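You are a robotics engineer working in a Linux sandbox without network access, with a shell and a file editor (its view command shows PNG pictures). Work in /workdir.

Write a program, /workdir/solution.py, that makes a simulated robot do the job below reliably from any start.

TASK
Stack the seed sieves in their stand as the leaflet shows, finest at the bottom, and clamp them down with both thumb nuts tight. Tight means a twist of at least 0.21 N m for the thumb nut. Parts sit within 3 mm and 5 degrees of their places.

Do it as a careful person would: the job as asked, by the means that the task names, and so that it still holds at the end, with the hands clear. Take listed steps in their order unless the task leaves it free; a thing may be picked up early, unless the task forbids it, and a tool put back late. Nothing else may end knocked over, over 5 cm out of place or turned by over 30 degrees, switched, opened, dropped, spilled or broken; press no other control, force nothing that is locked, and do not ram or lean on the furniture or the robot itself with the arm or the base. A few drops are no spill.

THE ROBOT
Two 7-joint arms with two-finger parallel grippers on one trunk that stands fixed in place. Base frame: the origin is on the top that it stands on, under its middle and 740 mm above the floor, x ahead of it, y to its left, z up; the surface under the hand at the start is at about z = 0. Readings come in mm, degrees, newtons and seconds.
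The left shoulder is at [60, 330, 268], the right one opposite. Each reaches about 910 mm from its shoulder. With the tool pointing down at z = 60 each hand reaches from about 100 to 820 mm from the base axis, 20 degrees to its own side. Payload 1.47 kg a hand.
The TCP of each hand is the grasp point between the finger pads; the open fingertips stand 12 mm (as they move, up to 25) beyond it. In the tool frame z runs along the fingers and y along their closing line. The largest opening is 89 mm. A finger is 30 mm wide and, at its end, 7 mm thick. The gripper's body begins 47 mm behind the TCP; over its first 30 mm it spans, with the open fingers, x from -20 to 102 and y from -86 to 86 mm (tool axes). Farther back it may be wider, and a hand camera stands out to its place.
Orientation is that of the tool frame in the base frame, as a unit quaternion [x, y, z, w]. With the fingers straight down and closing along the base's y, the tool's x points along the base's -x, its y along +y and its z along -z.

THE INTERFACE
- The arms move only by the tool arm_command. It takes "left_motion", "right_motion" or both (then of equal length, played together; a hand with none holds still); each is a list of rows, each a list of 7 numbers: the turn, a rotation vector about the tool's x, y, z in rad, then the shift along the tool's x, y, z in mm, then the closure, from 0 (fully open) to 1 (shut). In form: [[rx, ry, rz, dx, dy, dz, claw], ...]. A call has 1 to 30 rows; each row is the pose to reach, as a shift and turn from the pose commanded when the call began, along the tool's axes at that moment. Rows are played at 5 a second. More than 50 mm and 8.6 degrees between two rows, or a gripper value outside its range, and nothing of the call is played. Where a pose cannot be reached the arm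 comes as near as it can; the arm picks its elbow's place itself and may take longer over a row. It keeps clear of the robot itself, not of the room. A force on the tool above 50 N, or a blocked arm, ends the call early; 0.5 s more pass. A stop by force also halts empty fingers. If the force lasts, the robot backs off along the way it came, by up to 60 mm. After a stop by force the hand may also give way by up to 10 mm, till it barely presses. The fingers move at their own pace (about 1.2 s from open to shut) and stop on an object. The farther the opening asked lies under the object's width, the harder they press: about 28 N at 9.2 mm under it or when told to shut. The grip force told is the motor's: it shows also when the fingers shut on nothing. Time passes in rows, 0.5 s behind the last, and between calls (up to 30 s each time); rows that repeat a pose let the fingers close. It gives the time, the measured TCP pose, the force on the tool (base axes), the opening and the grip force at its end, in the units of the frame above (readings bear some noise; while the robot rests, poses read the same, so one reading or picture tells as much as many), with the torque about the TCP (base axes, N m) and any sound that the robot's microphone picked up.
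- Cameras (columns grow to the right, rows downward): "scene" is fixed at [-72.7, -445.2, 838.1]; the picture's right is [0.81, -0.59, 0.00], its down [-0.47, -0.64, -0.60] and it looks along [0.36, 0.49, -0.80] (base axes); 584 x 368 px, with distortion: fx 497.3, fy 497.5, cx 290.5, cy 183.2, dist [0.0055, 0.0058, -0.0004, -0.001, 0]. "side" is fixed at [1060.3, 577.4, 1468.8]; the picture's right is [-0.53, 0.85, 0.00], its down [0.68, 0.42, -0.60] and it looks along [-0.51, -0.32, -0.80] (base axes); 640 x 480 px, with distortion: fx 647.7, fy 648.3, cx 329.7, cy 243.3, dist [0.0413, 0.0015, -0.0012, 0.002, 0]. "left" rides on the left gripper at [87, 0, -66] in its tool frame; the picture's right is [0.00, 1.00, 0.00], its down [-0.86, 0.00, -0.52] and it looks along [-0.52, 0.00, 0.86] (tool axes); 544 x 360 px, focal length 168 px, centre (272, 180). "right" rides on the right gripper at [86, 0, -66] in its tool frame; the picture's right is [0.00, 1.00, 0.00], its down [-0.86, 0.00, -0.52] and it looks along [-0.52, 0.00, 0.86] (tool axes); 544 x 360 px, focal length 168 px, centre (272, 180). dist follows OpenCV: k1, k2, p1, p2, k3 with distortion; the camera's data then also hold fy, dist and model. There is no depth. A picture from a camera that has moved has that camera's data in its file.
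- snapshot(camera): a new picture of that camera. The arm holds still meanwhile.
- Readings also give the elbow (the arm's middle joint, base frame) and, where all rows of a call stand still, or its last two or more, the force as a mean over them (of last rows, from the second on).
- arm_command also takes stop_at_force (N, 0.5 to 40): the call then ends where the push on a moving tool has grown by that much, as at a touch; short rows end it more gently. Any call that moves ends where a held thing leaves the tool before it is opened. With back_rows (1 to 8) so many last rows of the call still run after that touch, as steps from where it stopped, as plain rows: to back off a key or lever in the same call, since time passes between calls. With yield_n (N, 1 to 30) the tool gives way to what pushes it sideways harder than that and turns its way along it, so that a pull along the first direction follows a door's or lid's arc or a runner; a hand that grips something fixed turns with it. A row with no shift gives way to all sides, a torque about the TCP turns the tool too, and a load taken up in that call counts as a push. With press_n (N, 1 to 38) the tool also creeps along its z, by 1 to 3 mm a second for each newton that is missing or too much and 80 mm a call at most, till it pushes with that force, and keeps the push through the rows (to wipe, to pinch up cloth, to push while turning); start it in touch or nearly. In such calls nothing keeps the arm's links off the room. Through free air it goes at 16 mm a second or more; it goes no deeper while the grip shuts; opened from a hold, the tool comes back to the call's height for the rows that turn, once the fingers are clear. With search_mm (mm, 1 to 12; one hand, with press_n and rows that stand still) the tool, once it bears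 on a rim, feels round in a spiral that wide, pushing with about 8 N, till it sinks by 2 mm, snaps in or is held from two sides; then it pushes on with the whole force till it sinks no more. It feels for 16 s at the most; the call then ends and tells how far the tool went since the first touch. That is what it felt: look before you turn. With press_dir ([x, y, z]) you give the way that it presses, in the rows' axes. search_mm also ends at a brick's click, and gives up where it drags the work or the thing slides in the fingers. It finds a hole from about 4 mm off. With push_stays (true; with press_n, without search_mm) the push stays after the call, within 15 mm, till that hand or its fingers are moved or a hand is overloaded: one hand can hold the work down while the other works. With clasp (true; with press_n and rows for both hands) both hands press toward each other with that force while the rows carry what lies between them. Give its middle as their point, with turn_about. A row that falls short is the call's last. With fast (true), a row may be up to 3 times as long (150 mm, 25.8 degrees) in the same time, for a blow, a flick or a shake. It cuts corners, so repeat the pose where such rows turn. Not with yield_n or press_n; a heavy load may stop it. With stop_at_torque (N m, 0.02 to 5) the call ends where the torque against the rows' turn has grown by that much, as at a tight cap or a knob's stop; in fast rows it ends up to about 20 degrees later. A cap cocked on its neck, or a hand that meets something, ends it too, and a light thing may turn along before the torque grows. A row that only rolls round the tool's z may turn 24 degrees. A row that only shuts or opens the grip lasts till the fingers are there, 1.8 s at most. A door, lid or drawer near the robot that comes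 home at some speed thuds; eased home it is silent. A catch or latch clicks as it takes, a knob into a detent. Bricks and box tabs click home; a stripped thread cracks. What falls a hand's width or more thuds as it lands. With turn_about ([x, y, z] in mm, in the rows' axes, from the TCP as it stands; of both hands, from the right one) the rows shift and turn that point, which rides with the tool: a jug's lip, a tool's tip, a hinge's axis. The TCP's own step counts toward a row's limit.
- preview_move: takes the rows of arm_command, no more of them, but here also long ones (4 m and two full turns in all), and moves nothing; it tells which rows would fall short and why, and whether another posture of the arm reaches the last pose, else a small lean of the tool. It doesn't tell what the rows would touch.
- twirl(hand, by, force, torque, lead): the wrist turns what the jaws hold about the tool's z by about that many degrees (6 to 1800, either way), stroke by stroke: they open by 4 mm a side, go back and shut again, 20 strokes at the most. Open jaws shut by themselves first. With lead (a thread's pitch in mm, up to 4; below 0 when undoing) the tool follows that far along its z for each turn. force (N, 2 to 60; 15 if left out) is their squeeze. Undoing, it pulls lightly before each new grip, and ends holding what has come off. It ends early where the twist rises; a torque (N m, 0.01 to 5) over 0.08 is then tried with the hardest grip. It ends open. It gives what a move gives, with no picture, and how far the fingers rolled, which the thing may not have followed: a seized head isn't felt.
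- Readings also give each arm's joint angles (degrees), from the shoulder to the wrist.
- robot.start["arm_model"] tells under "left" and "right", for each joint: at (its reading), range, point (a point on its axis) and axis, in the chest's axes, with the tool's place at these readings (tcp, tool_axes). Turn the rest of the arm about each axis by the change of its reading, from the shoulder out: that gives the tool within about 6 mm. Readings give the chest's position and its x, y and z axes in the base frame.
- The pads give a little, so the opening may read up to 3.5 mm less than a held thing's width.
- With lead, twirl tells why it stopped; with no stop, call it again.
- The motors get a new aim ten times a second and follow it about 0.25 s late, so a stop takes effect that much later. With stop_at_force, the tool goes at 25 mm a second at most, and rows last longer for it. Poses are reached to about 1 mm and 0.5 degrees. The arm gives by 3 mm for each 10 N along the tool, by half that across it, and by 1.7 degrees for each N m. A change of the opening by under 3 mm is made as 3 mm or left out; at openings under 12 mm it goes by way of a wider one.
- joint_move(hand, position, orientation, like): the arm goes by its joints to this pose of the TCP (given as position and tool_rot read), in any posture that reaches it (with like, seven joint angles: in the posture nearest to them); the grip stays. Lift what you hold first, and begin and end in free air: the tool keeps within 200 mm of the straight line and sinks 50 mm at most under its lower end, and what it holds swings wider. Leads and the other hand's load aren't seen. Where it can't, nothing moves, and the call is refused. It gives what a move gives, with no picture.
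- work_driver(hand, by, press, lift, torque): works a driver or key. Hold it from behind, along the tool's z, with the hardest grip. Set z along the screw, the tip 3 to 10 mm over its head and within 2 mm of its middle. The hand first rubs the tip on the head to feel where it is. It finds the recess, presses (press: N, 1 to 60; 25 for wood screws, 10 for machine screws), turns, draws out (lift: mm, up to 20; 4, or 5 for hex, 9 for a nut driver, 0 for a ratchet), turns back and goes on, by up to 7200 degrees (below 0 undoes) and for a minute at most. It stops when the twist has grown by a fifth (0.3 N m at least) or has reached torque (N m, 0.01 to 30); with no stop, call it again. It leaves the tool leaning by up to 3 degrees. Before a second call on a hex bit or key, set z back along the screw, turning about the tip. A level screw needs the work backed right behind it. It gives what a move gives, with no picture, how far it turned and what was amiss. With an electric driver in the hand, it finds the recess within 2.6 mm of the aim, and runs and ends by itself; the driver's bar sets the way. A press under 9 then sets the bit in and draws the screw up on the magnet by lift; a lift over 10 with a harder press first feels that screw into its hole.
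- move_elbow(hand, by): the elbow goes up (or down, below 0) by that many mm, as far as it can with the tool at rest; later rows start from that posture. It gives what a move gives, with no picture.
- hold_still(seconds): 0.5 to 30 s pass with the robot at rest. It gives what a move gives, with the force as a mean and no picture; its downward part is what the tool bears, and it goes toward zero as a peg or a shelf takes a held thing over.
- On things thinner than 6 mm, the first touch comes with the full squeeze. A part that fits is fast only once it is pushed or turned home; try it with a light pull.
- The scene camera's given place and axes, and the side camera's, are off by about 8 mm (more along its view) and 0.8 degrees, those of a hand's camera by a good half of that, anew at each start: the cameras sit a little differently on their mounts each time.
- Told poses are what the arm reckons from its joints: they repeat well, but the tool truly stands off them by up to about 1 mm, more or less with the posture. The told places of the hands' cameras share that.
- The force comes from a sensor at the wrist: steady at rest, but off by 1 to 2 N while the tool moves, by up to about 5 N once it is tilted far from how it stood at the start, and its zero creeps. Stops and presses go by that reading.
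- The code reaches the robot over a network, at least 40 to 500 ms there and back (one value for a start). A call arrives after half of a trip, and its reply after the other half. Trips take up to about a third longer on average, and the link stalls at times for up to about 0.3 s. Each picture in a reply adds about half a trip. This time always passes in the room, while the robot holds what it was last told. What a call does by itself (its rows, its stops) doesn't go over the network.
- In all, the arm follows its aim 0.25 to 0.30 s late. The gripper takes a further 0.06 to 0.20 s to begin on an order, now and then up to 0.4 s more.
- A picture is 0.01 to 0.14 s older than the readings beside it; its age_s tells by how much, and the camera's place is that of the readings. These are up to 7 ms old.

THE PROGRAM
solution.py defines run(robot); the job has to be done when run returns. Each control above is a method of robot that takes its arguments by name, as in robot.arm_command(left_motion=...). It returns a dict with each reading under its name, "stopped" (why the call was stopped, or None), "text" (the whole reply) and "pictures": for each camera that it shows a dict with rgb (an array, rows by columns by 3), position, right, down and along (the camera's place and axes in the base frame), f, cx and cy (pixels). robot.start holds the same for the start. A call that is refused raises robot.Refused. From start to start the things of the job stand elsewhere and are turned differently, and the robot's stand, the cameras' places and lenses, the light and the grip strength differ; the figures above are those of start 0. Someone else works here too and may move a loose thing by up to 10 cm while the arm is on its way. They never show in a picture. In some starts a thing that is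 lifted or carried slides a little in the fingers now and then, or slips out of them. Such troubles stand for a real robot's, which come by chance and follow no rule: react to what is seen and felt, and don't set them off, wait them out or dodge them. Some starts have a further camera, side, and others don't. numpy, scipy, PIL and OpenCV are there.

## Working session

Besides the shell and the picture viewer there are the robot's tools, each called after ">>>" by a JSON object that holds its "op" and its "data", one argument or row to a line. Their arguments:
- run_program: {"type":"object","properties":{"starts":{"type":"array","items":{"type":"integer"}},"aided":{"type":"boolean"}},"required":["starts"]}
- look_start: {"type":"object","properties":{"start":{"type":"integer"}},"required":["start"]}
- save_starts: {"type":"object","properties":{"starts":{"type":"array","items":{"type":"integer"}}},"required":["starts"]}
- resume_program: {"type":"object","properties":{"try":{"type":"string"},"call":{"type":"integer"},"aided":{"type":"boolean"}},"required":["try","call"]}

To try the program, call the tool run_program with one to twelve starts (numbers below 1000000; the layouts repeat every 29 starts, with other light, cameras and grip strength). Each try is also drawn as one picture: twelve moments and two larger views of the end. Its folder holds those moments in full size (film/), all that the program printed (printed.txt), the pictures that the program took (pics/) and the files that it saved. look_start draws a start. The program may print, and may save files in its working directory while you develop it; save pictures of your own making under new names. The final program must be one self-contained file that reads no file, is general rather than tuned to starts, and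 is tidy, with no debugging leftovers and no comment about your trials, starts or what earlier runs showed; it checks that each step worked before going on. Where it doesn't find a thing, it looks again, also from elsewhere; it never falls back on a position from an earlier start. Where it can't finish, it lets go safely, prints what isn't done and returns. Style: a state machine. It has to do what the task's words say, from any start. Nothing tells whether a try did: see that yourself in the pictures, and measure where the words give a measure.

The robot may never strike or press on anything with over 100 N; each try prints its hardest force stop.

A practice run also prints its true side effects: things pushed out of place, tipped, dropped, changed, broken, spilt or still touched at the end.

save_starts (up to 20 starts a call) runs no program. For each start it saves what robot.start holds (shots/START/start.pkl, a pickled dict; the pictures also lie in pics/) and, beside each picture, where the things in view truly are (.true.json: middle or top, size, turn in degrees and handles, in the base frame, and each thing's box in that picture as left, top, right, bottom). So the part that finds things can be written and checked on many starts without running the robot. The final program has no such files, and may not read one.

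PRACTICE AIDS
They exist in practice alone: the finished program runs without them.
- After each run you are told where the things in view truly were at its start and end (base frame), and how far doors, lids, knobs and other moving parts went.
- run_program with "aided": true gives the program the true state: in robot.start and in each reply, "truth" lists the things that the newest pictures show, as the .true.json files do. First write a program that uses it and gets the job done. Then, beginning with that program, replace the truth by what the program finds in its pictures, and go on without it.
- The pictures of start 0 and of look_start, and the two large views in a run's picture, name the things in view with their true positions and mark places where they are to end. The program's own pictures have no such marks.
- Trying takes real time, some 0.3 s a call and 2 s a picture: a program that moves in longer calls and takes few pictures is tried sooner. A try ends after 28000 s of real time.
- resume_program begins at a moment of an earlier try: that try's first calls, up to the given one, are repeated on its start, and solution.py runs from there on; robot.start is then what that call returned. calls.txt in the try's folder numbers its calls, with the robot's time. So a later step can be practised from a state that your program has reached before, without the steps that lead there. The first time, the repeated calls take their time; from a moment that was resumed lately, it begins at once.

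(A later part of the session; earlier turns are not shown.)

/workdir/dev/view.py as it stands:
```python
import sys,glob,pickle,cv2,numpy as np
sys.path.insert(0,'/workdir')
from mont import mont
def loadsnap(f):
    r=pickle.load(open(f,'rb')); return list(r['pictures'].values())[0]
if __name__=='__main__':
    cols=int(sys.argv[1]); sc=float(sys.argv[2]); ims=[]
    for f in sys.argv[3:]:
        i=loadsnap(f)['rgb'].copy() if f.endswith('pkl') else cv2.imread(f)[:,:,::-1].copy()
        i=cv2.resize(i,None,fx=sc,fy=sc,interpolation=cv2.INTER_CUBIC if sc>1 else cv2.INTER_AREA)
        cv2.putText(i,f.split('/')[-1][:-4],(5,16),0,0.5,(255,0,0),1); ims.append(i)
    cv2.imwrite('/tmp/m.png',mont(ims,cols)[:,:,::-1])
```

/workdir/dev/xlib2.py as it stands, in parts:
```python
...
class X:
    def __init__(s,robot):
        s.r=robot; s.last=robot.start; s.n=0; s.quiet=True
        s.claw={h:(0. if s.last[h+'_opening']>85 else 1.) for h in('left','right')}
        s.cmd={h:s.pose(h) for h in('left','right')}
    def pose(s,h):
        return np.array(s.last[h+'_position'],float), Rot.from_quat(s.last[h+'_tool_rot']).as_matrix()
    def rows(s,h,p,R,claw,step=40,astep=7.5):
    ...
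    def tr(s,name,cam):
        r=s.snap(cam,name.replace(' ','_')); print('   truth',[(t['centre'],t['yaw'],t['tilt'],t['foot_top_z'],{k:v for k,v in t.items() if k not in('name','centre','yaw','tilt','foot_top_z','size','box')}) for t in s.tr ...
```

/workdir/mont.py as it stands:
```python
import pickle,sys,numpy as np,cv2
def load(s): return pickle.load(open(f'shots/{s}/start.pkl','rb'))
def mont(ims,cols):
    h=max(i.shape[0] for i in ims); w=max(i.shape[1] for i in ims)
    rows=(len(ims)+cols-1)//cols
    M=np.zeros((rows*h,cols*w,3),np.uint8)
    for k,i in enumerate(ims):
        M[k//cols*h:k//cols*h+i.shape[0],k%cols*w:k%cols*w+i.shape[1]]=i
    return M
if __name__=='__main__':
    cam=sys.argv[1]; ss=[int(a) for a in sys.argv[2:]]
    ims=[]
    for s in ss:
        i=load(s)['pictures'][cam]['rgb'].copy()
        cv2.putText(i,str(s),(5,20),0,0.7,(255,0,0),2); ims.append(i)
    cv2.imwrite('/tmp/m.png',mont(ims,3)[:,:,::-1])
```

View /tmp/m.png

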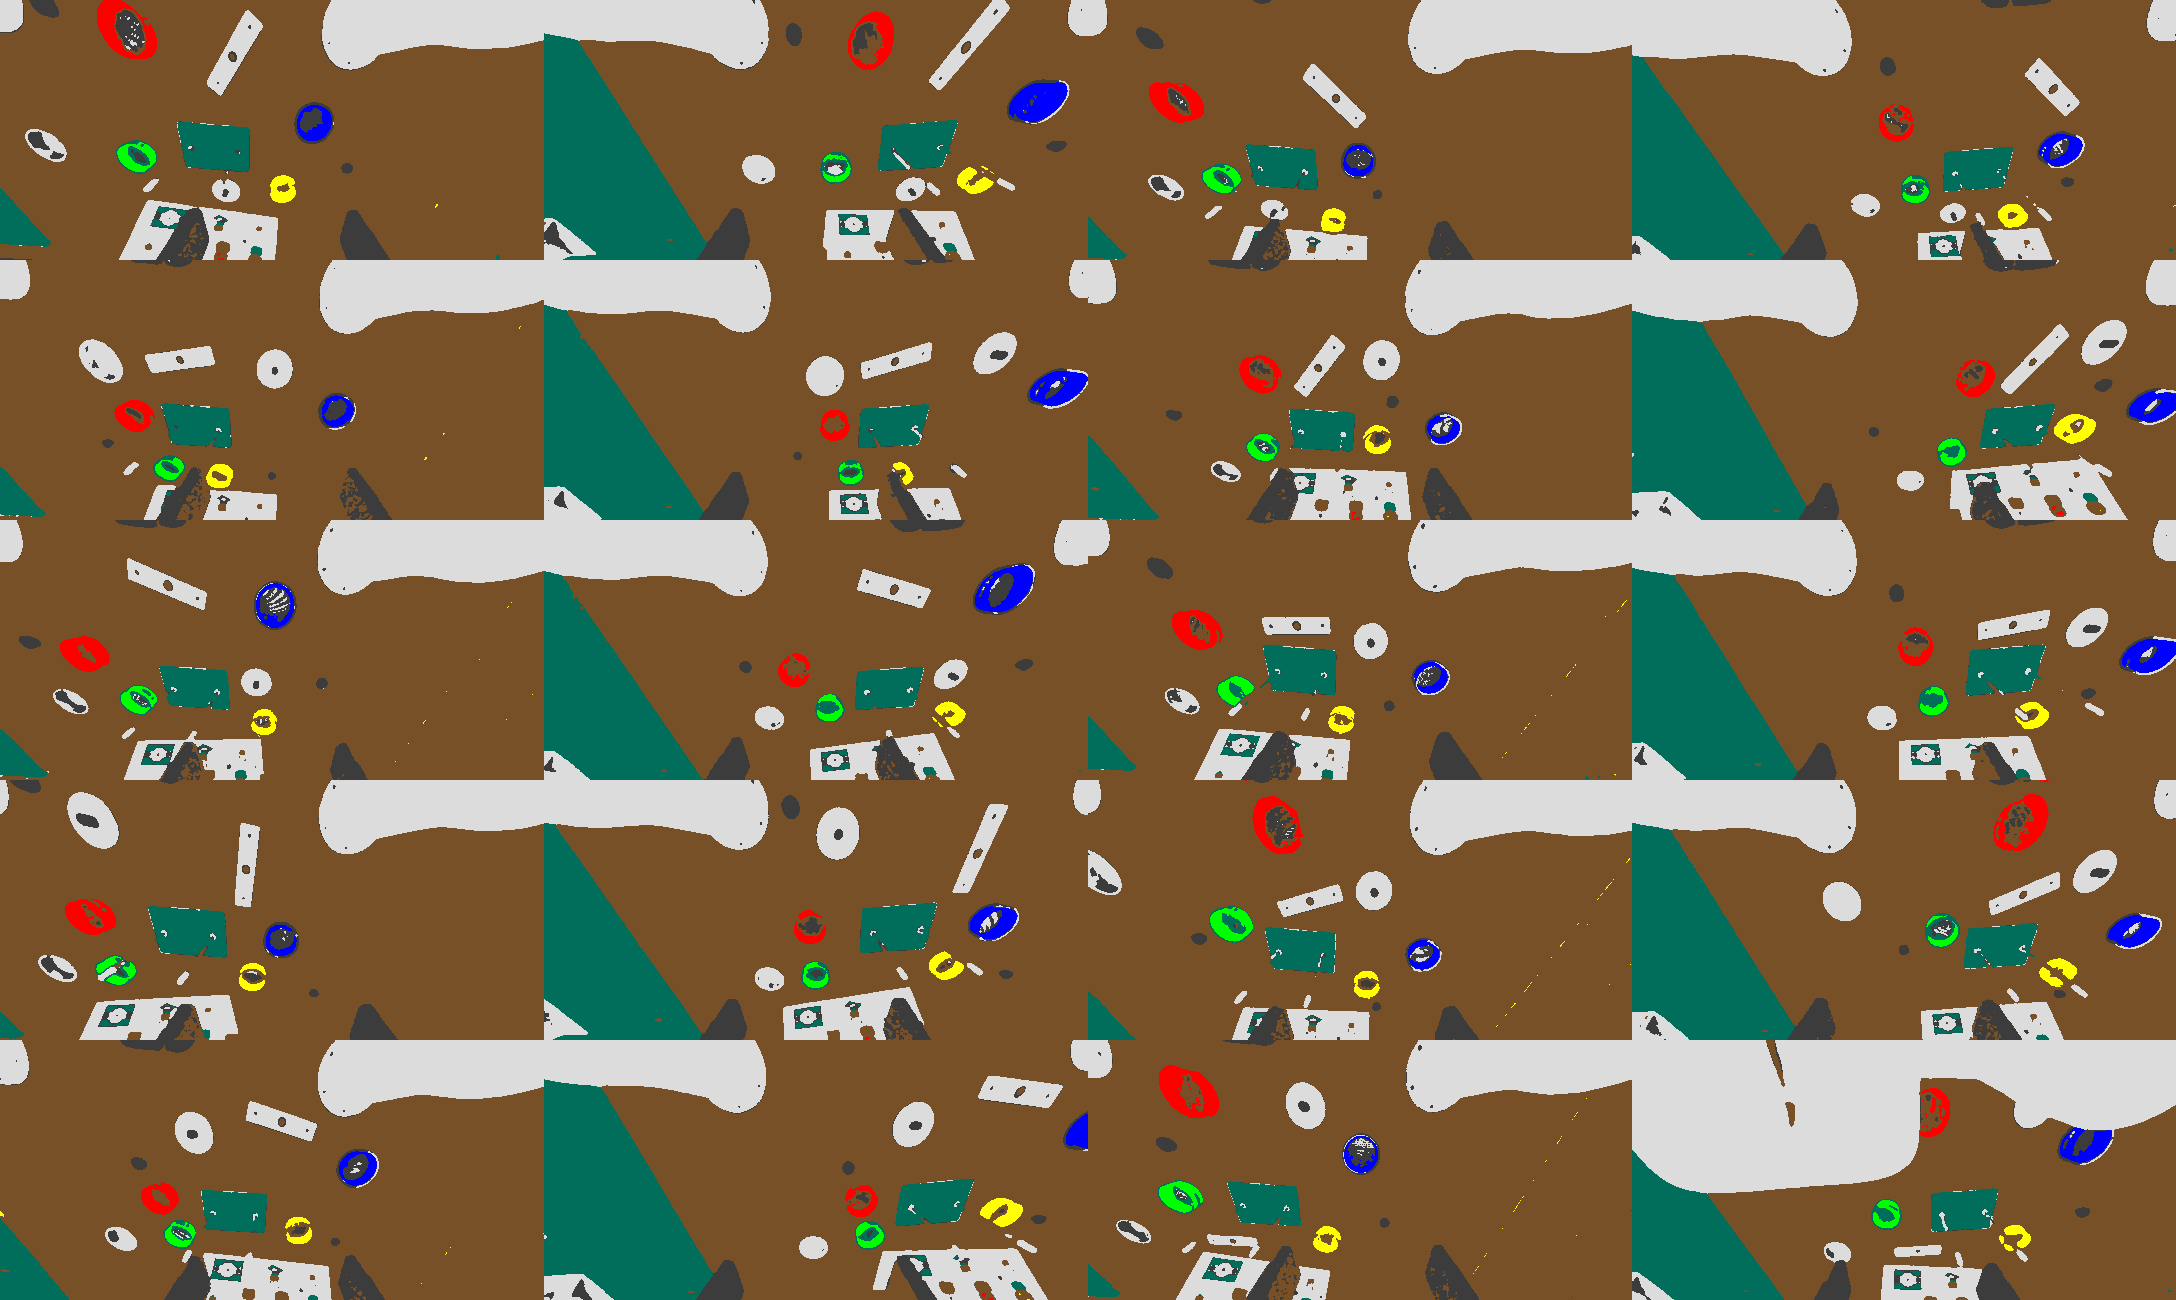

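```bash
cd /workdir && python3 - <<'E'
import sys; sys.path[:0]=['/workdir','/workdir/dev']
from view import *
def crop(f,x0,y0,w,h,sc,g=1.0):
    i=loadsnap(f)['rgb'][y0:y0+h,x0:x0+w]
    i=(255*(i/255.)**g).astype(np.uint8)
    return cv2.resize(i,(int(w*sc),int(h*sc)),interpolation=cv2.INTER_CUBIC)
r='runs/010_start4/'; q='runs/009_start4/'
ims=[crop(q+'snap_032_bar_held.pkl',0,290,80,60,6,.6),crop(r+'snap_027_lid_held.pkl',60,80,120,90,4,.6),crop(q+'snap_036_nut_look.pkl',230,150,80,60,6,.6),crop(q+'snap_037_nut_held.pkl',220,175,100,75,4.8,.6),
crop(r+'snap_006_blue_look.pkl',0,0,200,150,2.4,.7),crop(r+'snap_026_lid_look.pkl',207,135,120,90,4),crop(r+'snap_027_lid_held.pkl',200,155,140,105,3.43),crop(r+'snap_001_pan_look.pkl',205,132,132,99,3.64),
crop(r+'snap_002_pan_held.pkl',180,155,184,138,2.61),crop(r+'snap_003_pan.pkl',180,155,184,138,2.61),crop(r+'snap_033_bar.pkl',200,65,140,105,3.43),crop(q+'snap_038_nut.pkl',220,165,100,75,4.8,.6)]
ims=[cv2.resize(i,(480,360)) for i in ims]
cv2.imwrite('/tmp/m.png',mont(ims,4)[:,:,::-1])
E
```

```text
(no output)
```

View /tmp/m.png

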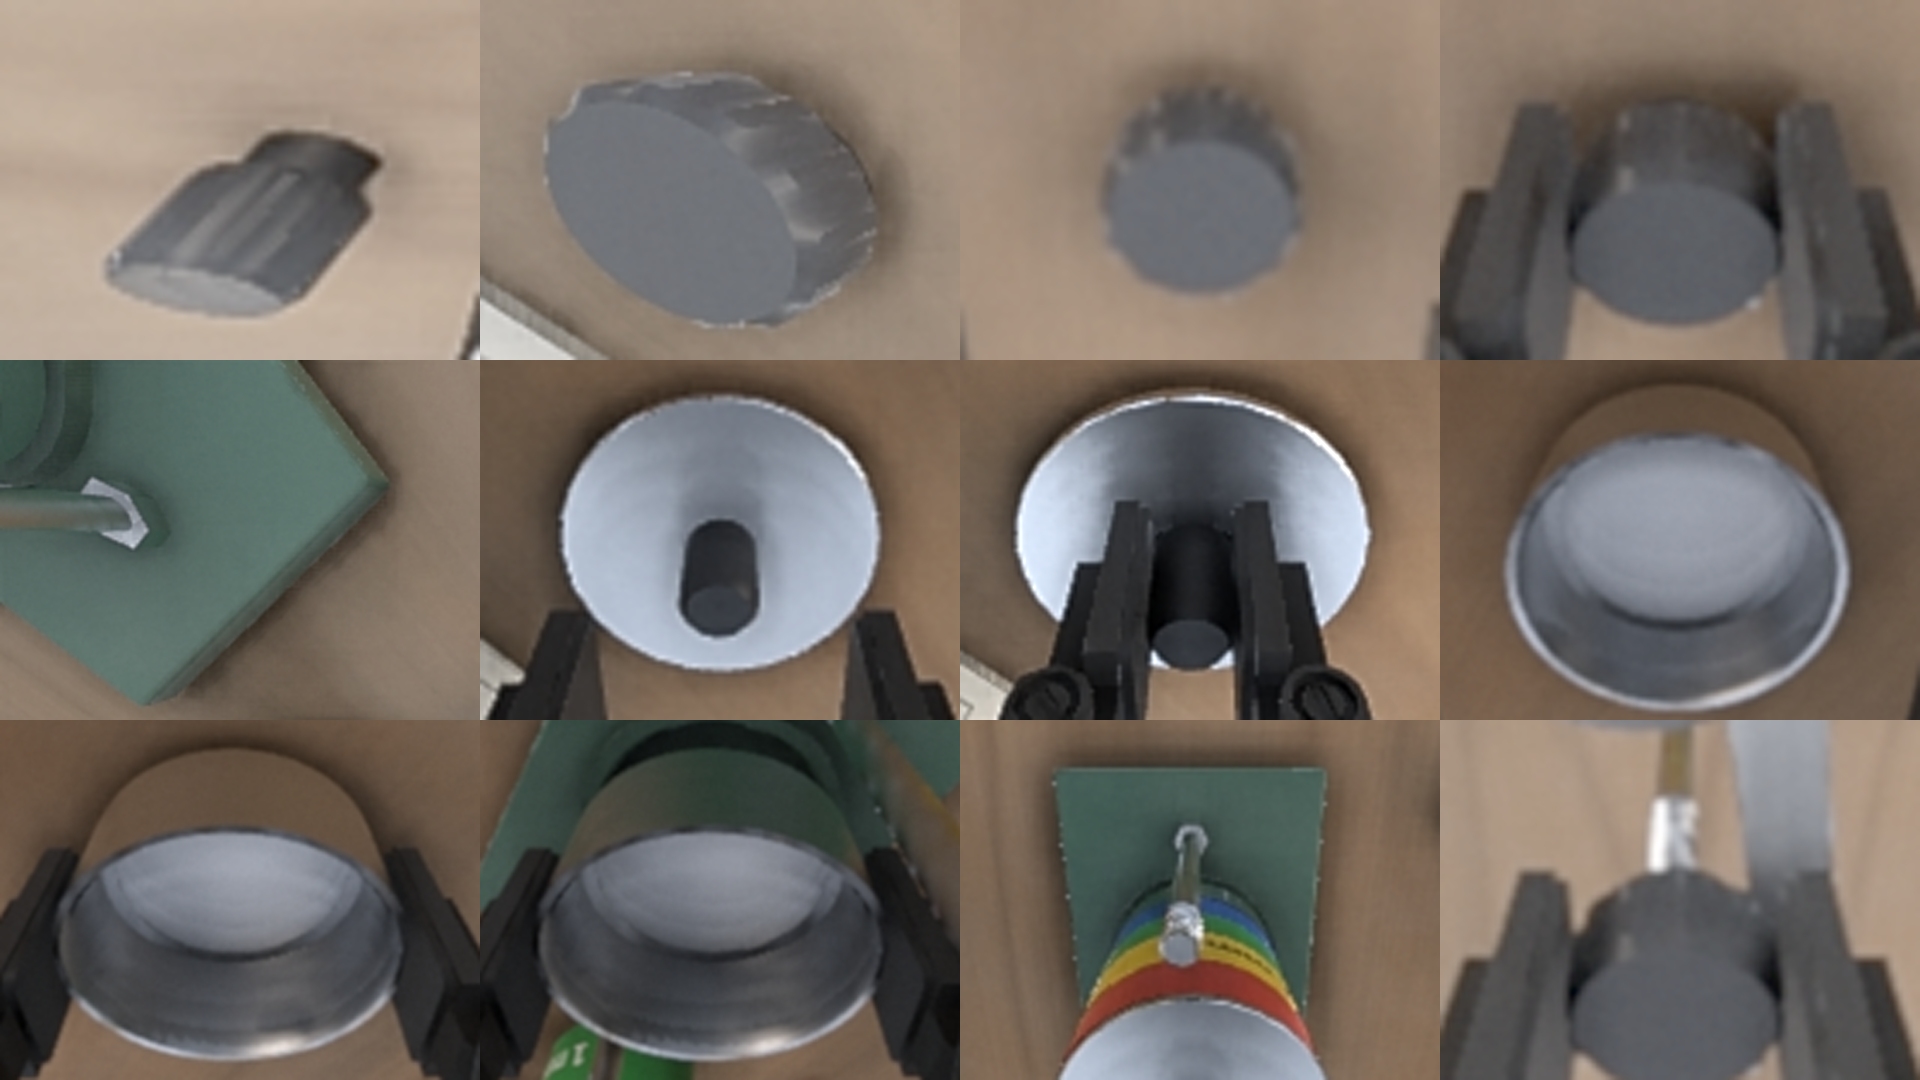

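```bash
cd /workdir && cat > dev/vis.py <<'E'
import cv2
import numpy as np
from scipy.ndimage import map_coordinates
from scipy.spatial.transform import Rotation


def turn(vector):
    return Rotation.from_rotvec(vector).as_matrix()


def spin(degrees):
    return turn([0, 0, np.radians(degrees)])


class Pose:
    """A position (mm) and a rotation matrix."""

    def __init__(self, p, R=None):
        self.p = np.array(p, float)
        self.R = np.eye(3) if R is None else R

    def __call__(self, points):
        return np.asarray(points, float) @ self.R.T + self.p

    def __matmul__(self, other):
        return Pose(self(other.p), self.R @ other.R)

    def inverse(self):
        return Pose(-self.R.T @ self.p, self.R.T)

    def moved(self, step):
        """Shifted (mm) and turned (degrees) along its own axes."""
        return self @ Pose(step[:3], turn(np.radians(step[3:])))

    @property
    def yaw(self):
        return np.degrees(np.arctan2(self.R[1, 0], self.R[0, 0]))

    @property
    def tilt(self):
        return np.degrees(np.arccos(min(1.0, abs(self.R[2, 2]))))


def circle(radius, z, x=0.0, n=48):
    a = np.linspace(0, 2 * np.pi, n, endpoint=False)
    return np.column_stack([x + radius * np.cos(a), radius * np.sin(a), np.full(n, float(z))])


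def rectangle(a, b, z):
    return np.array([[a, b, z], [-a, b, z], [-a, -b, z], [a, -b, z]], float)


def stacked(*clouds):
    return np.vstack(clouds)


# Colours as log(R/G), log(B/G) against the wood of the bench.
HUES = {"wood": (0, 0), "grey": (-0.23, 0.26), "blue": (-0.67, 0.84), "green": (-0.94, -0.41),
        "yellow": (0.04, -1.1), "red": (0.9, 0.05), "stand": (-0.46, 0.10)}
# Mixes of R, G and B that are zero on wood, lit or shaded, and high on the part.
CONTRAST = {"blue": (-0.5, -0.5, 1), "green": (-0.6, 1, -0.4), "yellow": (0.5, 0.5, -1),
            "red": (1, -1, 0), "stand": (-1, 1, 0)}
GREY_CONTRAST = (-1, 0, 1)
SIEVES = ("blue", "green", "yellow", "red")

OUTLINES = {kind: [(stacked(circle(39, 36), circle(39, 6)), 1)] for kind in SIEVES}
OUTLINES.update(
    pan=[(circle(39, 36), 1)],
    lid=[(circle(39, 10), 1)],
    bar=[(rectangle(72, 16, 14), 1), (circle(4.8, 14, 57), -1), (circle(4.8, 14, -57), -1),
         (circle(10.5, 14), -1)],
    nut=[(stacked(circle(15.5, 23), circle(15.5, 7), circle(10, 0)), 1)],
    stand=[(stacked(rectangle(84, 59, 16), rectangle(85, 60, 14), rectangle(85, 60, 1)), 1)],
)


def fingertip(opening):
    """How far the fingertips stand beyond the TCP."""
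    return 25 - 13 * (min(opening, 89) / 89) ** 3


class View:
    """One picture of a hand camera, with its colours sorted out."""

    def __init__(self, picture, tool, opening, mount):
        self.tool, self.opening, self.mount = tool, opening, mount
        self.told = Pose(picture["position"],
                         np.column_stack([picture[k] for k in ("right", "down", "along")]))
        self.focal = picture["f"]
        self.centre = np.array([picture["cx"], picture["cy"]]) - 0.5
        rgb = np.asarray(picture["rgb"], np.float32)
        soft = cv2.GaussianBlur(rgb, (0, 0), 0.7) + 2
        hue = np.log(soft[..., [0, 2]] / soft[..., 1:2])
        wood_hue = np.array([0.22, -0.23])
        for spread in (0.16, 0.1, 0.07):
            wood = np.linalg.norm(hue - wood_hue, axis=-1) < spread
            if wood.sum() > 500:
                wood_hue = np.median(hue[wood], axis=0)
        level = np.median(soft[..., 1][wood]) if wood.any() else 100.0
        self.rgb = rgb / (level * np.exp([wood_hue[0], 0, wood_hue[1]]))
        nearest = np.argmin([((hue - wood_hue - h) ** 2).sum(-1) for h in HUES.values()], axis=0)
        self.shows = {name: nearest == i for i, name in enumerate(HUES)}
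        self.shows["dark"] = self.shows["grey"] & (soft[..., 1] < 0.86 * level)
        self.shows["light"] = self.shows["grey"] & (soft[..., 1] > 1.1 * level)
        self.open = np.ones(rgb.shape[:2], np.uint8)
        self.hide_gripper()

    def camera(self, mount=None):
        return self.told.moved(self.mount if mount is None else mount)

    def project(self, points, mount=None):
        q = self.camera(mount).inverse()(points)
        return self.focal * q[..., :2] / np.maximum(q[..., 2:], 1.0) + self.centre

    def hide(self, points, margin=2):
        """Leaves out of all measurements the pixels that a convex body covers."""
        hull = cv2.convexHull(np.clip(self.project(points), -5000, 5000).astype(np.int32))
        cv2.fillConvexPoly(self.open, hull, 0)
        cv2.polylines(self.open, [hull], True, 0, 2 * margin + 1)

    def hide_gripper(self):
        half, tip = self.opening / 2, fingertip(self.opening)
        finger = [(half, tip), (half + 7, tip), (half, tip - 58), (half + 14, tip - 35), (half + 14, tip - 58)]
        link = [(half + 8, tip - 48), (half + 30, tip - 48), (half * 0.8 + 56, -60), (half * 0.4 + 8, -60)]
        for side in (1, -1):
            for piece in (finger, link):
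                self.hide(self.tool([(x, side * y, z) for x in (-15, 17) for y, z in piece]))
        self.open[int(self.project(self.tool([25, 0, -47]))[1]) - 4:] = 0

    def sample(self, image, pixels, order=0):
        return map_coordinates(image, [pixels[..., 1], pixels[..., 0]], order=order, cval=0)

    def edges(self, kind, pose, reach):
        """Pairs points of a part's outline with the colour steps that lie within reach (px) of them."""
        points, normals = [], []
        for cloud, sign in OUTLINES[kind]:
            pixels = np.clip(self.project(pose(cloud)), -5000, 5000)
            hull = cv2.convexHull(pixels.astype(np.float32), returnPoints=False).ravel()
            for a, b in zip(hull, np.roll(hull, -1)):
                along = pixels[b] - pixels[a]
                length = np.hypot(*along) + 1e-9
                n = int(min(length, 600) / 3) + 1
                share = (np.arange(n)[:, None] + 0.5) / n
                points.append(cloud[a] + share * (cloud[b] - cloud[a]))
                normals.append(np.tile(sign * np.array([along[1], -along[0]]) / length, (n, 1)))
        points, normals = np.vstack(points), np.vstack(normals)
        pixels = self.project(pose(points))
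        steps = np.arange(-reach - 1, reach + 1.01, 0.5)
        lines = pixels[:, None] + steps[:, None] * normals[:, None]
        seen = self.sample(self.open, lines).all(axis=1)
        points, normals, pixels, lines = points[seen], normals[seen], pixels[seen], lines[seen]
        contrast = self.rgb @ np.array(CONTRAST.get(kind, GREY_CONTRAST), np.float32)
        profile = self.sample(cv2.GaussianBlur(contrast, (0, 0), 0.6), lines, order=1)
        fall = profile[:, :-2] - profile[:, 2:]
        best = np.argmax(fall[:, 1:-1], axis=1) + 1
        before, peak, after = (fall[np.arange(len(best)), best + k] for k in (-1, 0, 1))
        found = (peak > 0.03) & (peak >= before) & (peak >= after)
        offset = steps[best + 1] + 0.25 * (before - after) / np.minimum(before - 2 * peak + after, -1e-6)
        goal = (pixels * normals).sum(axis=1) + offset
        return points[found], normals[found], goal[found], len(points)


def fit(views, kind, pose, slack, reaches=(6, 3, 2), mount_slack=None):
    """Moves a part's pose till its outline lies on the edges in the views.

    slack tells how freely each shift (mm) and turn (degrees) may change; with mount_slack the
    camera's mount is corrected as well. Gives the pose and the share of the outline that agrees.
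    """
    slack = np.concatenate([slack, np.zeros(6) if mount_slack is None else mount_slack]).astype(float)
    free = np.flatnonzero(slack)
    mount = views[0].mount.copy()
    change = np.zeros(12)
    agreed = 0.0

    for reach in reaches:
        pairs = [view.edges(kind, pose.moved(change[:6]), reach) for view in views]
        if sum(len(pair[0]) for pair in pairs) < 8:
            return pose, 0.0

        def misses(c):
            at = pose.moved(c[:6])
            return np.concatenate([
                (view.project(at(points), None if mount_slack is None else mount + c[6:]) * normals).sum(axis=1) - goal
                for view, (points, normals, goal, _) in zip(views, pairs)])

        miss = misses(change)
        slope = np.column_stack([(misses(change + 0.05 * np.eye(12)[k]) - miss) / 0.05 for k in free])
        for scale in (0.5 * reach, 0.3 * reach, 0.2 * reach, 0.2 * reach):
            weight = 1 / (1 + (miss / scale) ** 2)
            stiff = 1 / slack[free] ** 2
            change[free] -= np.linalg.solve((slope.T * weight) @ slope + np.diag(stiff),
                                            (slope.T * weight) @ miss + stiff * change[free])
            miss = misses(change)
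        if mount_slack is not None:
            views[0].mount[:] = mount + change[6:]
        agreed = (np.abs(miss) < 1.0).sum() / max(20, sum(pair[3] for pair in pairs))
    fit.miss = miss
    return pose.moved(change[:6]), agreed
E
cat > dev/tv.py <<'E'
import sys,glob,pickle,time; sys.path[:0]=['/workdir','/workdir/dev']
import numpy as np, cv2
from vis import *
from mont import mont
np.set_printoptions(precision=2,suppress=True,linewidth=170)
KIND={'pan':'pan','blue':'blue','green':'green','yellow':'yellow','red':'red','lid':'lid','bar':'bar','nut':'nut','stand':'stand','leaflet':'leaflet'}
def kindof(t): return [k for k in KIND if k in t['name']][0]
def tpose(t): return Pose([*t['centre'][:2],t['foot_top_z'][0]],spin(t['yaw']))
def loadview(f,mounts):
    r=pickle.load(open(f,'rb')); h=list(r['pictures'])[0]; st=r['state']
    v=View(r['pictures'][h],Pose(st[h+'_position'],Rotation.from_quat(st[h+'_tool_rot']).as_matrix()),st[h+'_opening'],mounts[h])
    v.raw=r['pictures'][h]['rgb']; v.truth=r.get('truth'); v.hand=h; v.name=f.split('/')[-1][5:-4]
    return v
def draw(v,items,sc=2,mask=True,reach=2):
    im=v.raw.copy()
    if mask: im[v.open==0]=im[v.open==0]*0.6+np.array([90,0,90])
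    im=cv2.resize(im,None,fx=sc,fy=sc,interpolation=cv2.INTER_CUBIC)
    for kind,pose in items:
        P,N,G,_=v.edges(kind,pose,reach); p=v.project(pose(P)); q=p+N*(G-(p*N).sum(1))[:,None]
        for a,b in zip(p,q):
            cv2.circle(im,tuple(((a+.5)*sc-.5).round().astype(int)),0,(255,0,255),-1); cv2.circle(im,tuple(((b+.5)*sc-.5).round().astype(int)),0,(0,255,255),-1)
    cv2.putText(im,v.name,(5,16),0,0.5,(255,0,0),1)
    return im
def show(ims,cols): cv2.imwrite('/tmp/m.png',mont(ims,cols)[:,:,::-1])
E
cat > dev/t_cal.py <<'E'
from tv import *
for s in (1,2,3,5,8,9,11,12,13):
    M={'left':np.zeros(6),'right':np.zeros(6)}
    for h in M:
        V=[loadview(f,M) for f in sorted(glob.glob(f'/workdir/runs/011_start{s}/snap_*_{h}_c*.pkl'))]
        T=tpose([t for t in V[0].truth if 'stand' in t['name']][0])
        t0=time.time()
        P,q=fit(V,'stand',T.moved(np.array([3,-3,0,0,0,2.])),[20,20,0,0,0,10],(10,6,3,2,2),[5,5,5,.5,.5,.5])
        out=f'{s} {h[0]} mount {M[h]} err {P.p[:2]-T.p[:2]} yaw {P.yaw:.2f} q {q:.2f} med {np.median(np.abs(fit.miss)):.2f} bias {np.median(fit.miss):.2f} | single:'
        for v in V:
            Q,q=fit([v],'stand',P,[20,20,0,0,0,10],(3,2)); out+=f' {(Q.p-P.p)[:2].round(1)}'
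        print(out)
        if s==1 and h=='left': show([draw(v,[('stand',P)],1.2) for v in V],3)
E
cd dev && python3 t_cal.py
```

```text
1 l mount [-0.06  2.22 -0.06 -0.93 -0.52  0.  ] err [-0.31  0.05] yaw -89.99 q 0.97 med 0.17 bias -0.04 | single: [-0.  -0.1] [0. 0.] [ 0. -0.] [-0. -0.] [-0.2  0.2] [ 0. -0.]
1 r mount [-2.28  5.2   4.45 -0.2   0.25  0.03] err [ 0.19 -1.39] yaw -90.07 q 0.97 med 0.14 bias -0.03 | single: [ 0.1 -0. ] [-0.   0.2] [-0.  -0.1] [0. 0.] [-0.  -0.2] [0. 0.]
2 l mount [-0.16 -1.42  6.33 -0.02  0.39  0.19] err [ 0.22 -1.14] yaw -90.47 q 0.97 med 0.15 bias -0.03 | single: [-0.   0.3] [-0.   0.2] [-0.2 -0.1] [0.4 0.1] [ 0.2 -0.1] [-0. -0.]
2 r mount [ 5.57 -3.17  3.63  0.23  0.48  0.33] err [ 0.39 -1.35] yaw -90.16 q 0.97 med 0.13 bias -0.00 | single: [0.1 0. ] [-0.2 -0. ] [ 0. -0.] [ 0.  -0.2] [-0.  -0.1] [0. 0.]
3 l mount [-1.16  4.44 -1.62 -0.19  0.09 -0.04] err [-0.78  0.91] yaw -89.86 q 0.96 med 0.22 bias -0.05 | single: [0.1 0.1] [-0.1 -0.4] [-0. -0.] [-0.1  0.5] [-0.1  0.4] [ 0. -0.]
3 r mount [ 2.37 -0.57 -2.95 -0.71 -0.52 -0.04] err [-1.02  1.67] yaw -90.25 q 0.96 med 0.12 bias -0.02 | single: [-0.1  0.1] [-0.2 -0. ] [0.1 0. ] [-0. -0.] [ 0.1 -0.1] [ 0. -0.]
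5 l mount [ 0.64  3.49 -5.19  0.04  0.07  0.16] err [-0.22 -0.46] yaw -89.80 q 0.97 med 0.15 bias -0.02 | single: [0.1 0.1] [-0. -0.] [-0. -0.] [-0.   0.4] [-0.4 -0. ] [ 0. -0.]
5 r mount [-1.67 -4.68 -1.1  -0.18  0.22 -0.17] err [-2.14 -0.13] yaw -90.02 q 0.97 med 0.16 bias -0.06 | single: [-0.  0.] [0.1 0.1] [-0.  0.] [0. 0.] [-0.  -0.3] [-0.  0.]
8 l mount [ 6.3  -6.09 -3.47 -0.56 -0.33 -0.36] err [-1.42  1.82] yaw -89.48 q 0.97 med 0.15 bias -0.04 | single: [-0.   0.3] [-0.1 -0.3] [-0.2 -0.2] [0.2 1.1] [-0.   0.2] [ 0. -0.]
8 r mount [ 2.28 -2.11 -5.61 -0.11  0.03 -0.09] err [0.33 0.13] yaw -90.25 q 0.97 med 0.17 bias -0.05 | single: [ 0.1 -0.1] [-0.1 -0.1] [-0.1 -0.2] [0.2 0.2] [0.  0.2] [-0.  0.]
9 l mount [-1.45  2.23  3.24 -0.14  0.09 -0.22] err [ 0.26 -0.31] yaw -89.90 q 0.97 med 0.14 bias -0.02 | single: [0. 0.] [0.1 0.1] [0.2 0.1] [-0.3 -0.2] [-0.1 -0.2] [-0.  0.]
9 r mount [-1.33 -3.04  4.05  0.42  0.1   0.09] err [-0.06 -1.42] yaw -90.20 q 0.97 med 0.15 bias -0.05 | single: [-0.   0.1] [-0.1 -0. ] [-0.  0.] [ 0.  -0.2] [ 0.  -0.2] [0. 0.]
11 l mount [-2.5  -1.04 12.67  0.52  0.14  0.32] err [ 0.21 -0.41] yaw -90.18 q 0.97 med 0.17 bias -0.05 | single: [ 0. -0.] [0.  0.1] [ 0.  -0.2] [0.1 0.6] [-0.2  0.1] [ 0. -0.]
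11 r mount [-0.1  -1.77  5.55 -0.45 -0.19 -0.06] err [-0.1  -0.57] yaw -90.28 q 0.96 med 0.16 bias -0.03 | single: [ 0.1 -0.2] [0.1 0.2] [-0.1 -0. ] [-0.  -0.2] [-0.1 -0.1] [0. 0.]
12 l mount [-2.48 -3.93  8.63  0.22  0.26 -0.14] err [-1.43 -0.16] yaw -89.85 q 0.97 med 0.16 bias -0.01 | single: [-0.1  0. ] [ 0.2 -0.3] [ 0.1 -0.2] [-0.3  0.5] [-0.1  0.3] [0. 0.]
12 r mount [-0.58 -0.36  5.45  0.07 -0.24  0.13] err [-1.82  0.07] yaw -90.31 q 0.97 med 0.12 bias -0.04 | single: [0. 0.] [-0.1  0.1] [0.  0.1] [-0.1 -0.3] [-0.  -0.2] [0. 0.]
13 l mount [-1.53 -0.32 -2.95  0.01  0.11  0.46] err [ 0.1  -0.61] yaw -89.89 q 0.97 med 0.16 bias -0.02 | single: [-0.  -0.1] [0.2 0. ] [0.1 0.2] [-0.  -0.6] [0.  0.1] [-0.  0.]
13 r mount [-0.52 -0.15  9.42 -0.16  0.29 -0.02] err [-0.86 -0.04] yaw -89.54 q 0.97 med 0.14 bias -0.01 | single: [0.1 0. ] [-0.3  0. ] [-0.1 -0. ] [ 0.2 -0.1] [ 0.1 -0.2] [0. 0.]
```

View /tmp/m.png

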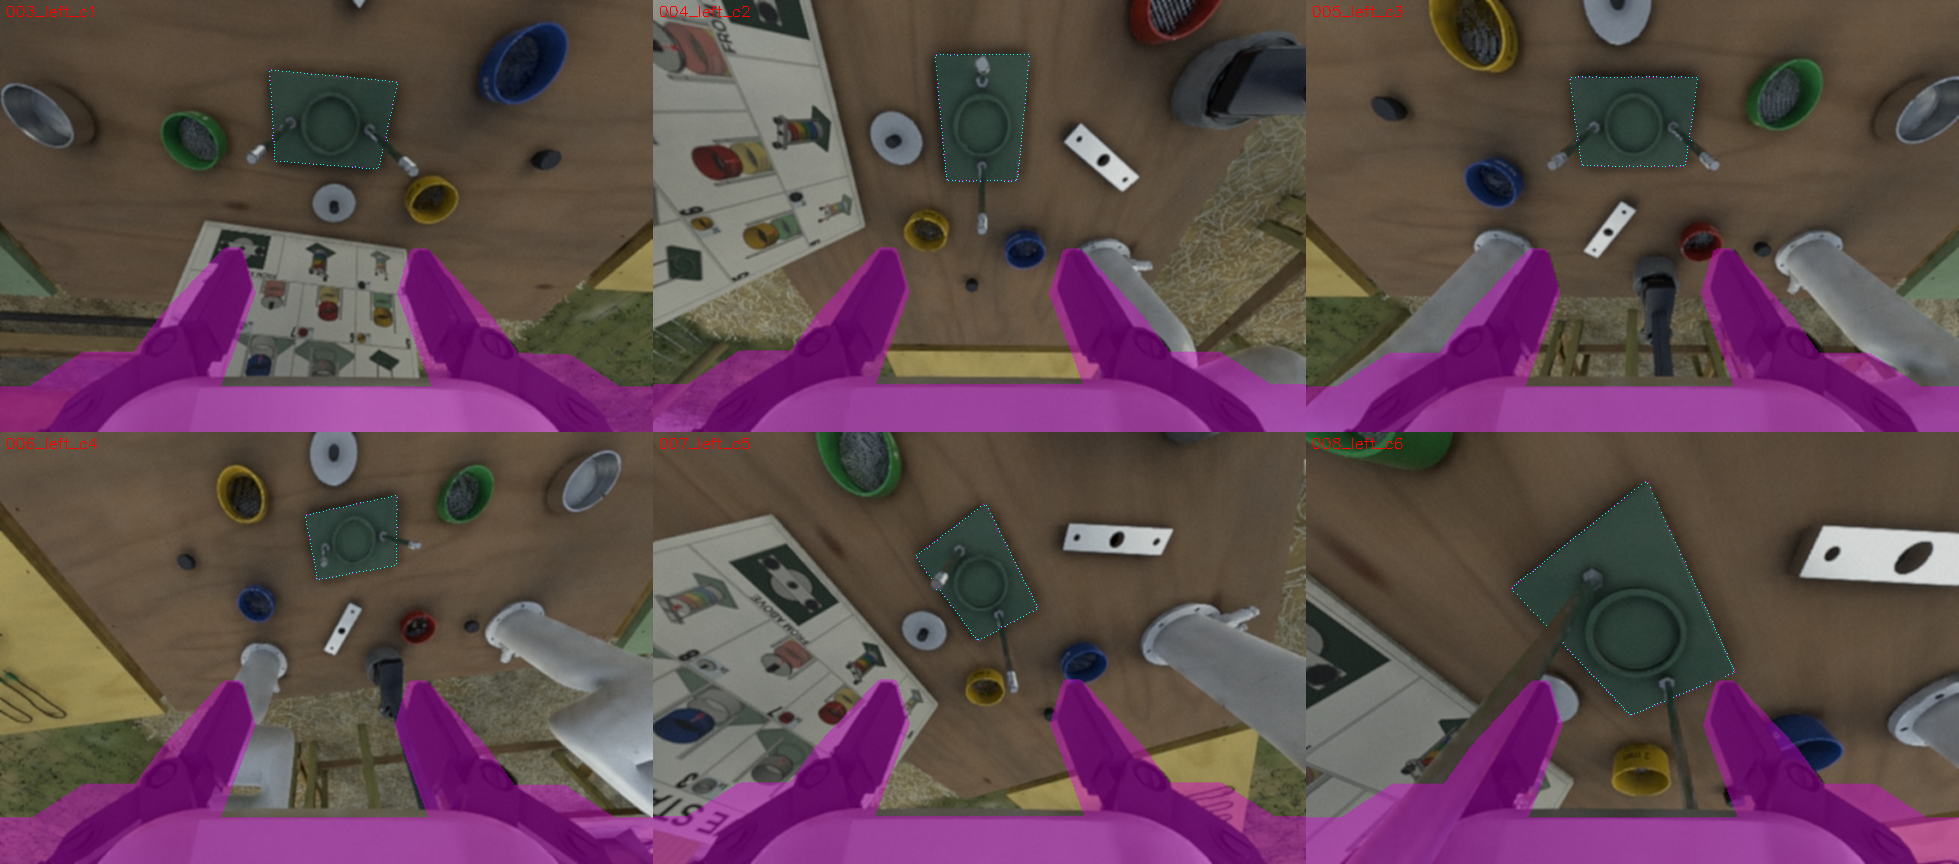

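```bash
cd /workdir/dev && cat > t_rod.py <<'E'
from tv import *
OUTLINES['rod']=[(stacked(circle(4,0,n=16),circle(4,-21,n=16)),1)]; CONTRAST['rod']=(0,-0.5,1)
ims=[]
for s in (1,2,3,5,8,9,11,12,13):
    M={'left':np.zeros(6),'right':np.zeros(6)}
    for h in M:
        V=[loadview(f,M) for f in sorted(glob.glob(f'/workdir/runs/011_start{s}/snap_*_{h}_c*.pkl'))]
        T=tpose([t for t in V[0].truth if 'stand' in t['name']][0])
        P,q=fit(V,'stand',T.moved(np.array([3,-3,0,0,0,2.])),[20,20,0,0,0,10],(10,6,3,2,2),[5,5,5,.5,.5,.5])
        m0=M[h].copy()
        P2,q=fit(V,'stand',P,[20,20,0,1,1,10],(2,2,2),[5,5,5,.5,.5,.5])
        out=f'{s} {h[0]} err {P.p[:2]-T.p[:2]} tiltfit rodshift {(P2([0,0,200])-P([0,0,200]))[:2]} dm {M[h]-m0}'
        M[h][:]=m0
        for sg in(1,-1):
            R0=Pose(P([57*sg,0,200])); R1,q=fit(V[:5],'rod',R0,[3,3,3,0,0,0],(3,2,2)); out+=f' rod {R1.p-R0.p} {q:.2f}'
            if s in(1,8) and sg==1:
                for v in V[:5]:
                    c=v.project(R1([0,0,-8])).round().astype(int); im=draw(v,[('rod',R1)],8,False)
                    im=cv2.copyMakeBorder(im,200,200,200,200,0); ims.append(im[c[1]*8+40:c[1]*8+360,c[0]*8+40:c[0]*8+360])
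        print(out)
show(ims,5)
E
python3 t_rod.py
```

```text
1 l err [-0.31  0.05] tiltfit rodshift [-0.61  0.77] dm [ 0.37  0.05  0.02  0.01 -0.11  0.1 ] rod [-0.03  0.15 -1.93] 0.77 rod [ 0.04 -0.32 -1.87] 0.97
1 r err [ 0.19 -1.39] tiltfit rodshift [ 0.   -0.85] dm [-0.23  0.04  0.11  0.02  0.07 -0.06] rod [ 0.28  0.46 -0.89] 0.84 rod [-0.1  -0.25 -1.84] 0.80
2 l err [ 0.22 -1.14] tiltfit rodshift [-0.44  0.44] dm [-0.03  0.08 -0.02  0.01  0.01 -0.01] rod [-0.46  0.18 -1.71] 0.85 rod [-0.3  -0.22 -1.54] 0.91
2 r err [ 0.39 -1.35] tiltfit rodshift [-0.44 -0.99] dm [-0.14  0.14  0.08  0.03  0.03 -0.01] rod [-0.11  0.48 -0.87] 0.97 rod [-0.26 -0.46 -1.81] 0.81
3 l err [-0.78  0.91] tiltfit rodshift [0.06 0.87] dm [-0.02  0.08  0.02  0.01  0.01 -0.02] rod [ 0.09  0.43 -2.18] 0.86 rod [-0.27 -0.31 -1.98] 0.83
3 r err [-1.02  1.67] tiltfit rodshift [ 0.14 -0.76] dm [ 0.22 -0.04  0.09 -0.   -0.08  0.09] rod [ 0.32 -0.33 -3.04] 0.84 rod [ 0.29  0.1  -4.13] 0.82
5 l err [-0.22 -0.46] tiltfit rodshift [-0.74  0.67] dm [ 0.18  0.1   0.02  0.02 -0.06  0.06] rod [-0.39  0.44 -2.49] 0.98 rod [-0.34 -0.15 -2.07] 0.98
5 r err [-2.14 -0.13] tiltfit rodshift [ 0.52 -1.15] dm [-0.34  0.03  0.14  0.02  0.09 -0.09] rod [ 0.22  0.56 -1.3 ] 0.95 rod [ 0.12 -0.21 -2.18] 0.88
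8 l err [-1.42  1.82] tiltfit rodshift [0.17 0.5 ] dm [ 0.16 -0.06  0.07 -0.01 -0.04  0.02] rod [ 0.15  0.09 -1.59] 0.56 rod [ 0.4  -0.45 -1.47] 0.78
8 r err [0.33 0.13] tiltfit rodshift [ 0.66 -0.97] dm [-0.1   0.01  0.15  0.01  0.03 -0.02] rod [ 0.45  0.24 -1.26] 0.85 rod [ 0.19 -0.26 -2.41] 0.75
9 l err [ 0.26 -0.31] tiltfit rodshift [-0.03  0.76] dm [-0.09  0.02  0.07  0.    0.04 -0.06] rod [ 0.12 -0.1  -2.76] 0.85 rod [ 0.12  0.2  -2.65] 0.89
9 r err [-0.06 -1.42] tiltfit rodshift [ 0.72 -1.03] dm [-0.11  0.03  0.19  0.02  0.02 -0.01] rod [ 0.26  0.63 -1.58] 0.93 rod [ 0.33  0.14 -2.96] 0.78
11 l err [ 0.21 -0.41] tiltfit rodshift [0.4  0.69] dm [ 0.08  0.06  0.1   0.02 -0.03  0.03] rod [-0.48  0.68 -1.01] 0.79 rod [-0.4  -0.92 -0.89] 0.94
11 r err [-0.1  -0.57] tiltfit rodshift [-0.19 -1.43] dm [-0.04  0.09  0.07  0.02  0.    0.01] rod [-0.2   0.45 -1.06] 0.92 rod [-0.08 -0.44 -2.29] 0.89
12 l err [-1.43 -0.16] tiltfit rodshift [-0.31  0.67] dm [-0.08  0.07  0.06  0.01  0.03 -0.05] rod [ 0.27 -0.02 -2.71] 0.86 rod [ 0.23  0.09 -2.3 ] 0.87
12 r err [-1.82  0.07] tiltfit rodshift [ 0.48 -1.51] dm [ 0.03  0.05  0.15  0.02 -0.03  0.05] rod [ 0.31  0.45 -1.43] 0.89 rod [ 0.4  -0.07 -2.55] 0.84
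13 l err [ 0.1  -0.61] tiltfit rodshift [-0.27  0.7 ] dm [ 0.23  0.06  0.05  0.02 -0.08  0.09] rod [-0.1   0.31 -2.26] 0.79 rod [ 0.02  0.26 -2.48] 0.91
13 r err [-0.86 -0.04] tiltfit rodshift [-0.76 -0.91] dm [-0.24  0.18  0.02  0.03  0.08 -0.07] rod [-0.41  1.2  -0.18] 0.88 rod [ 0.01 -0.41 -1.76] 0.80
```

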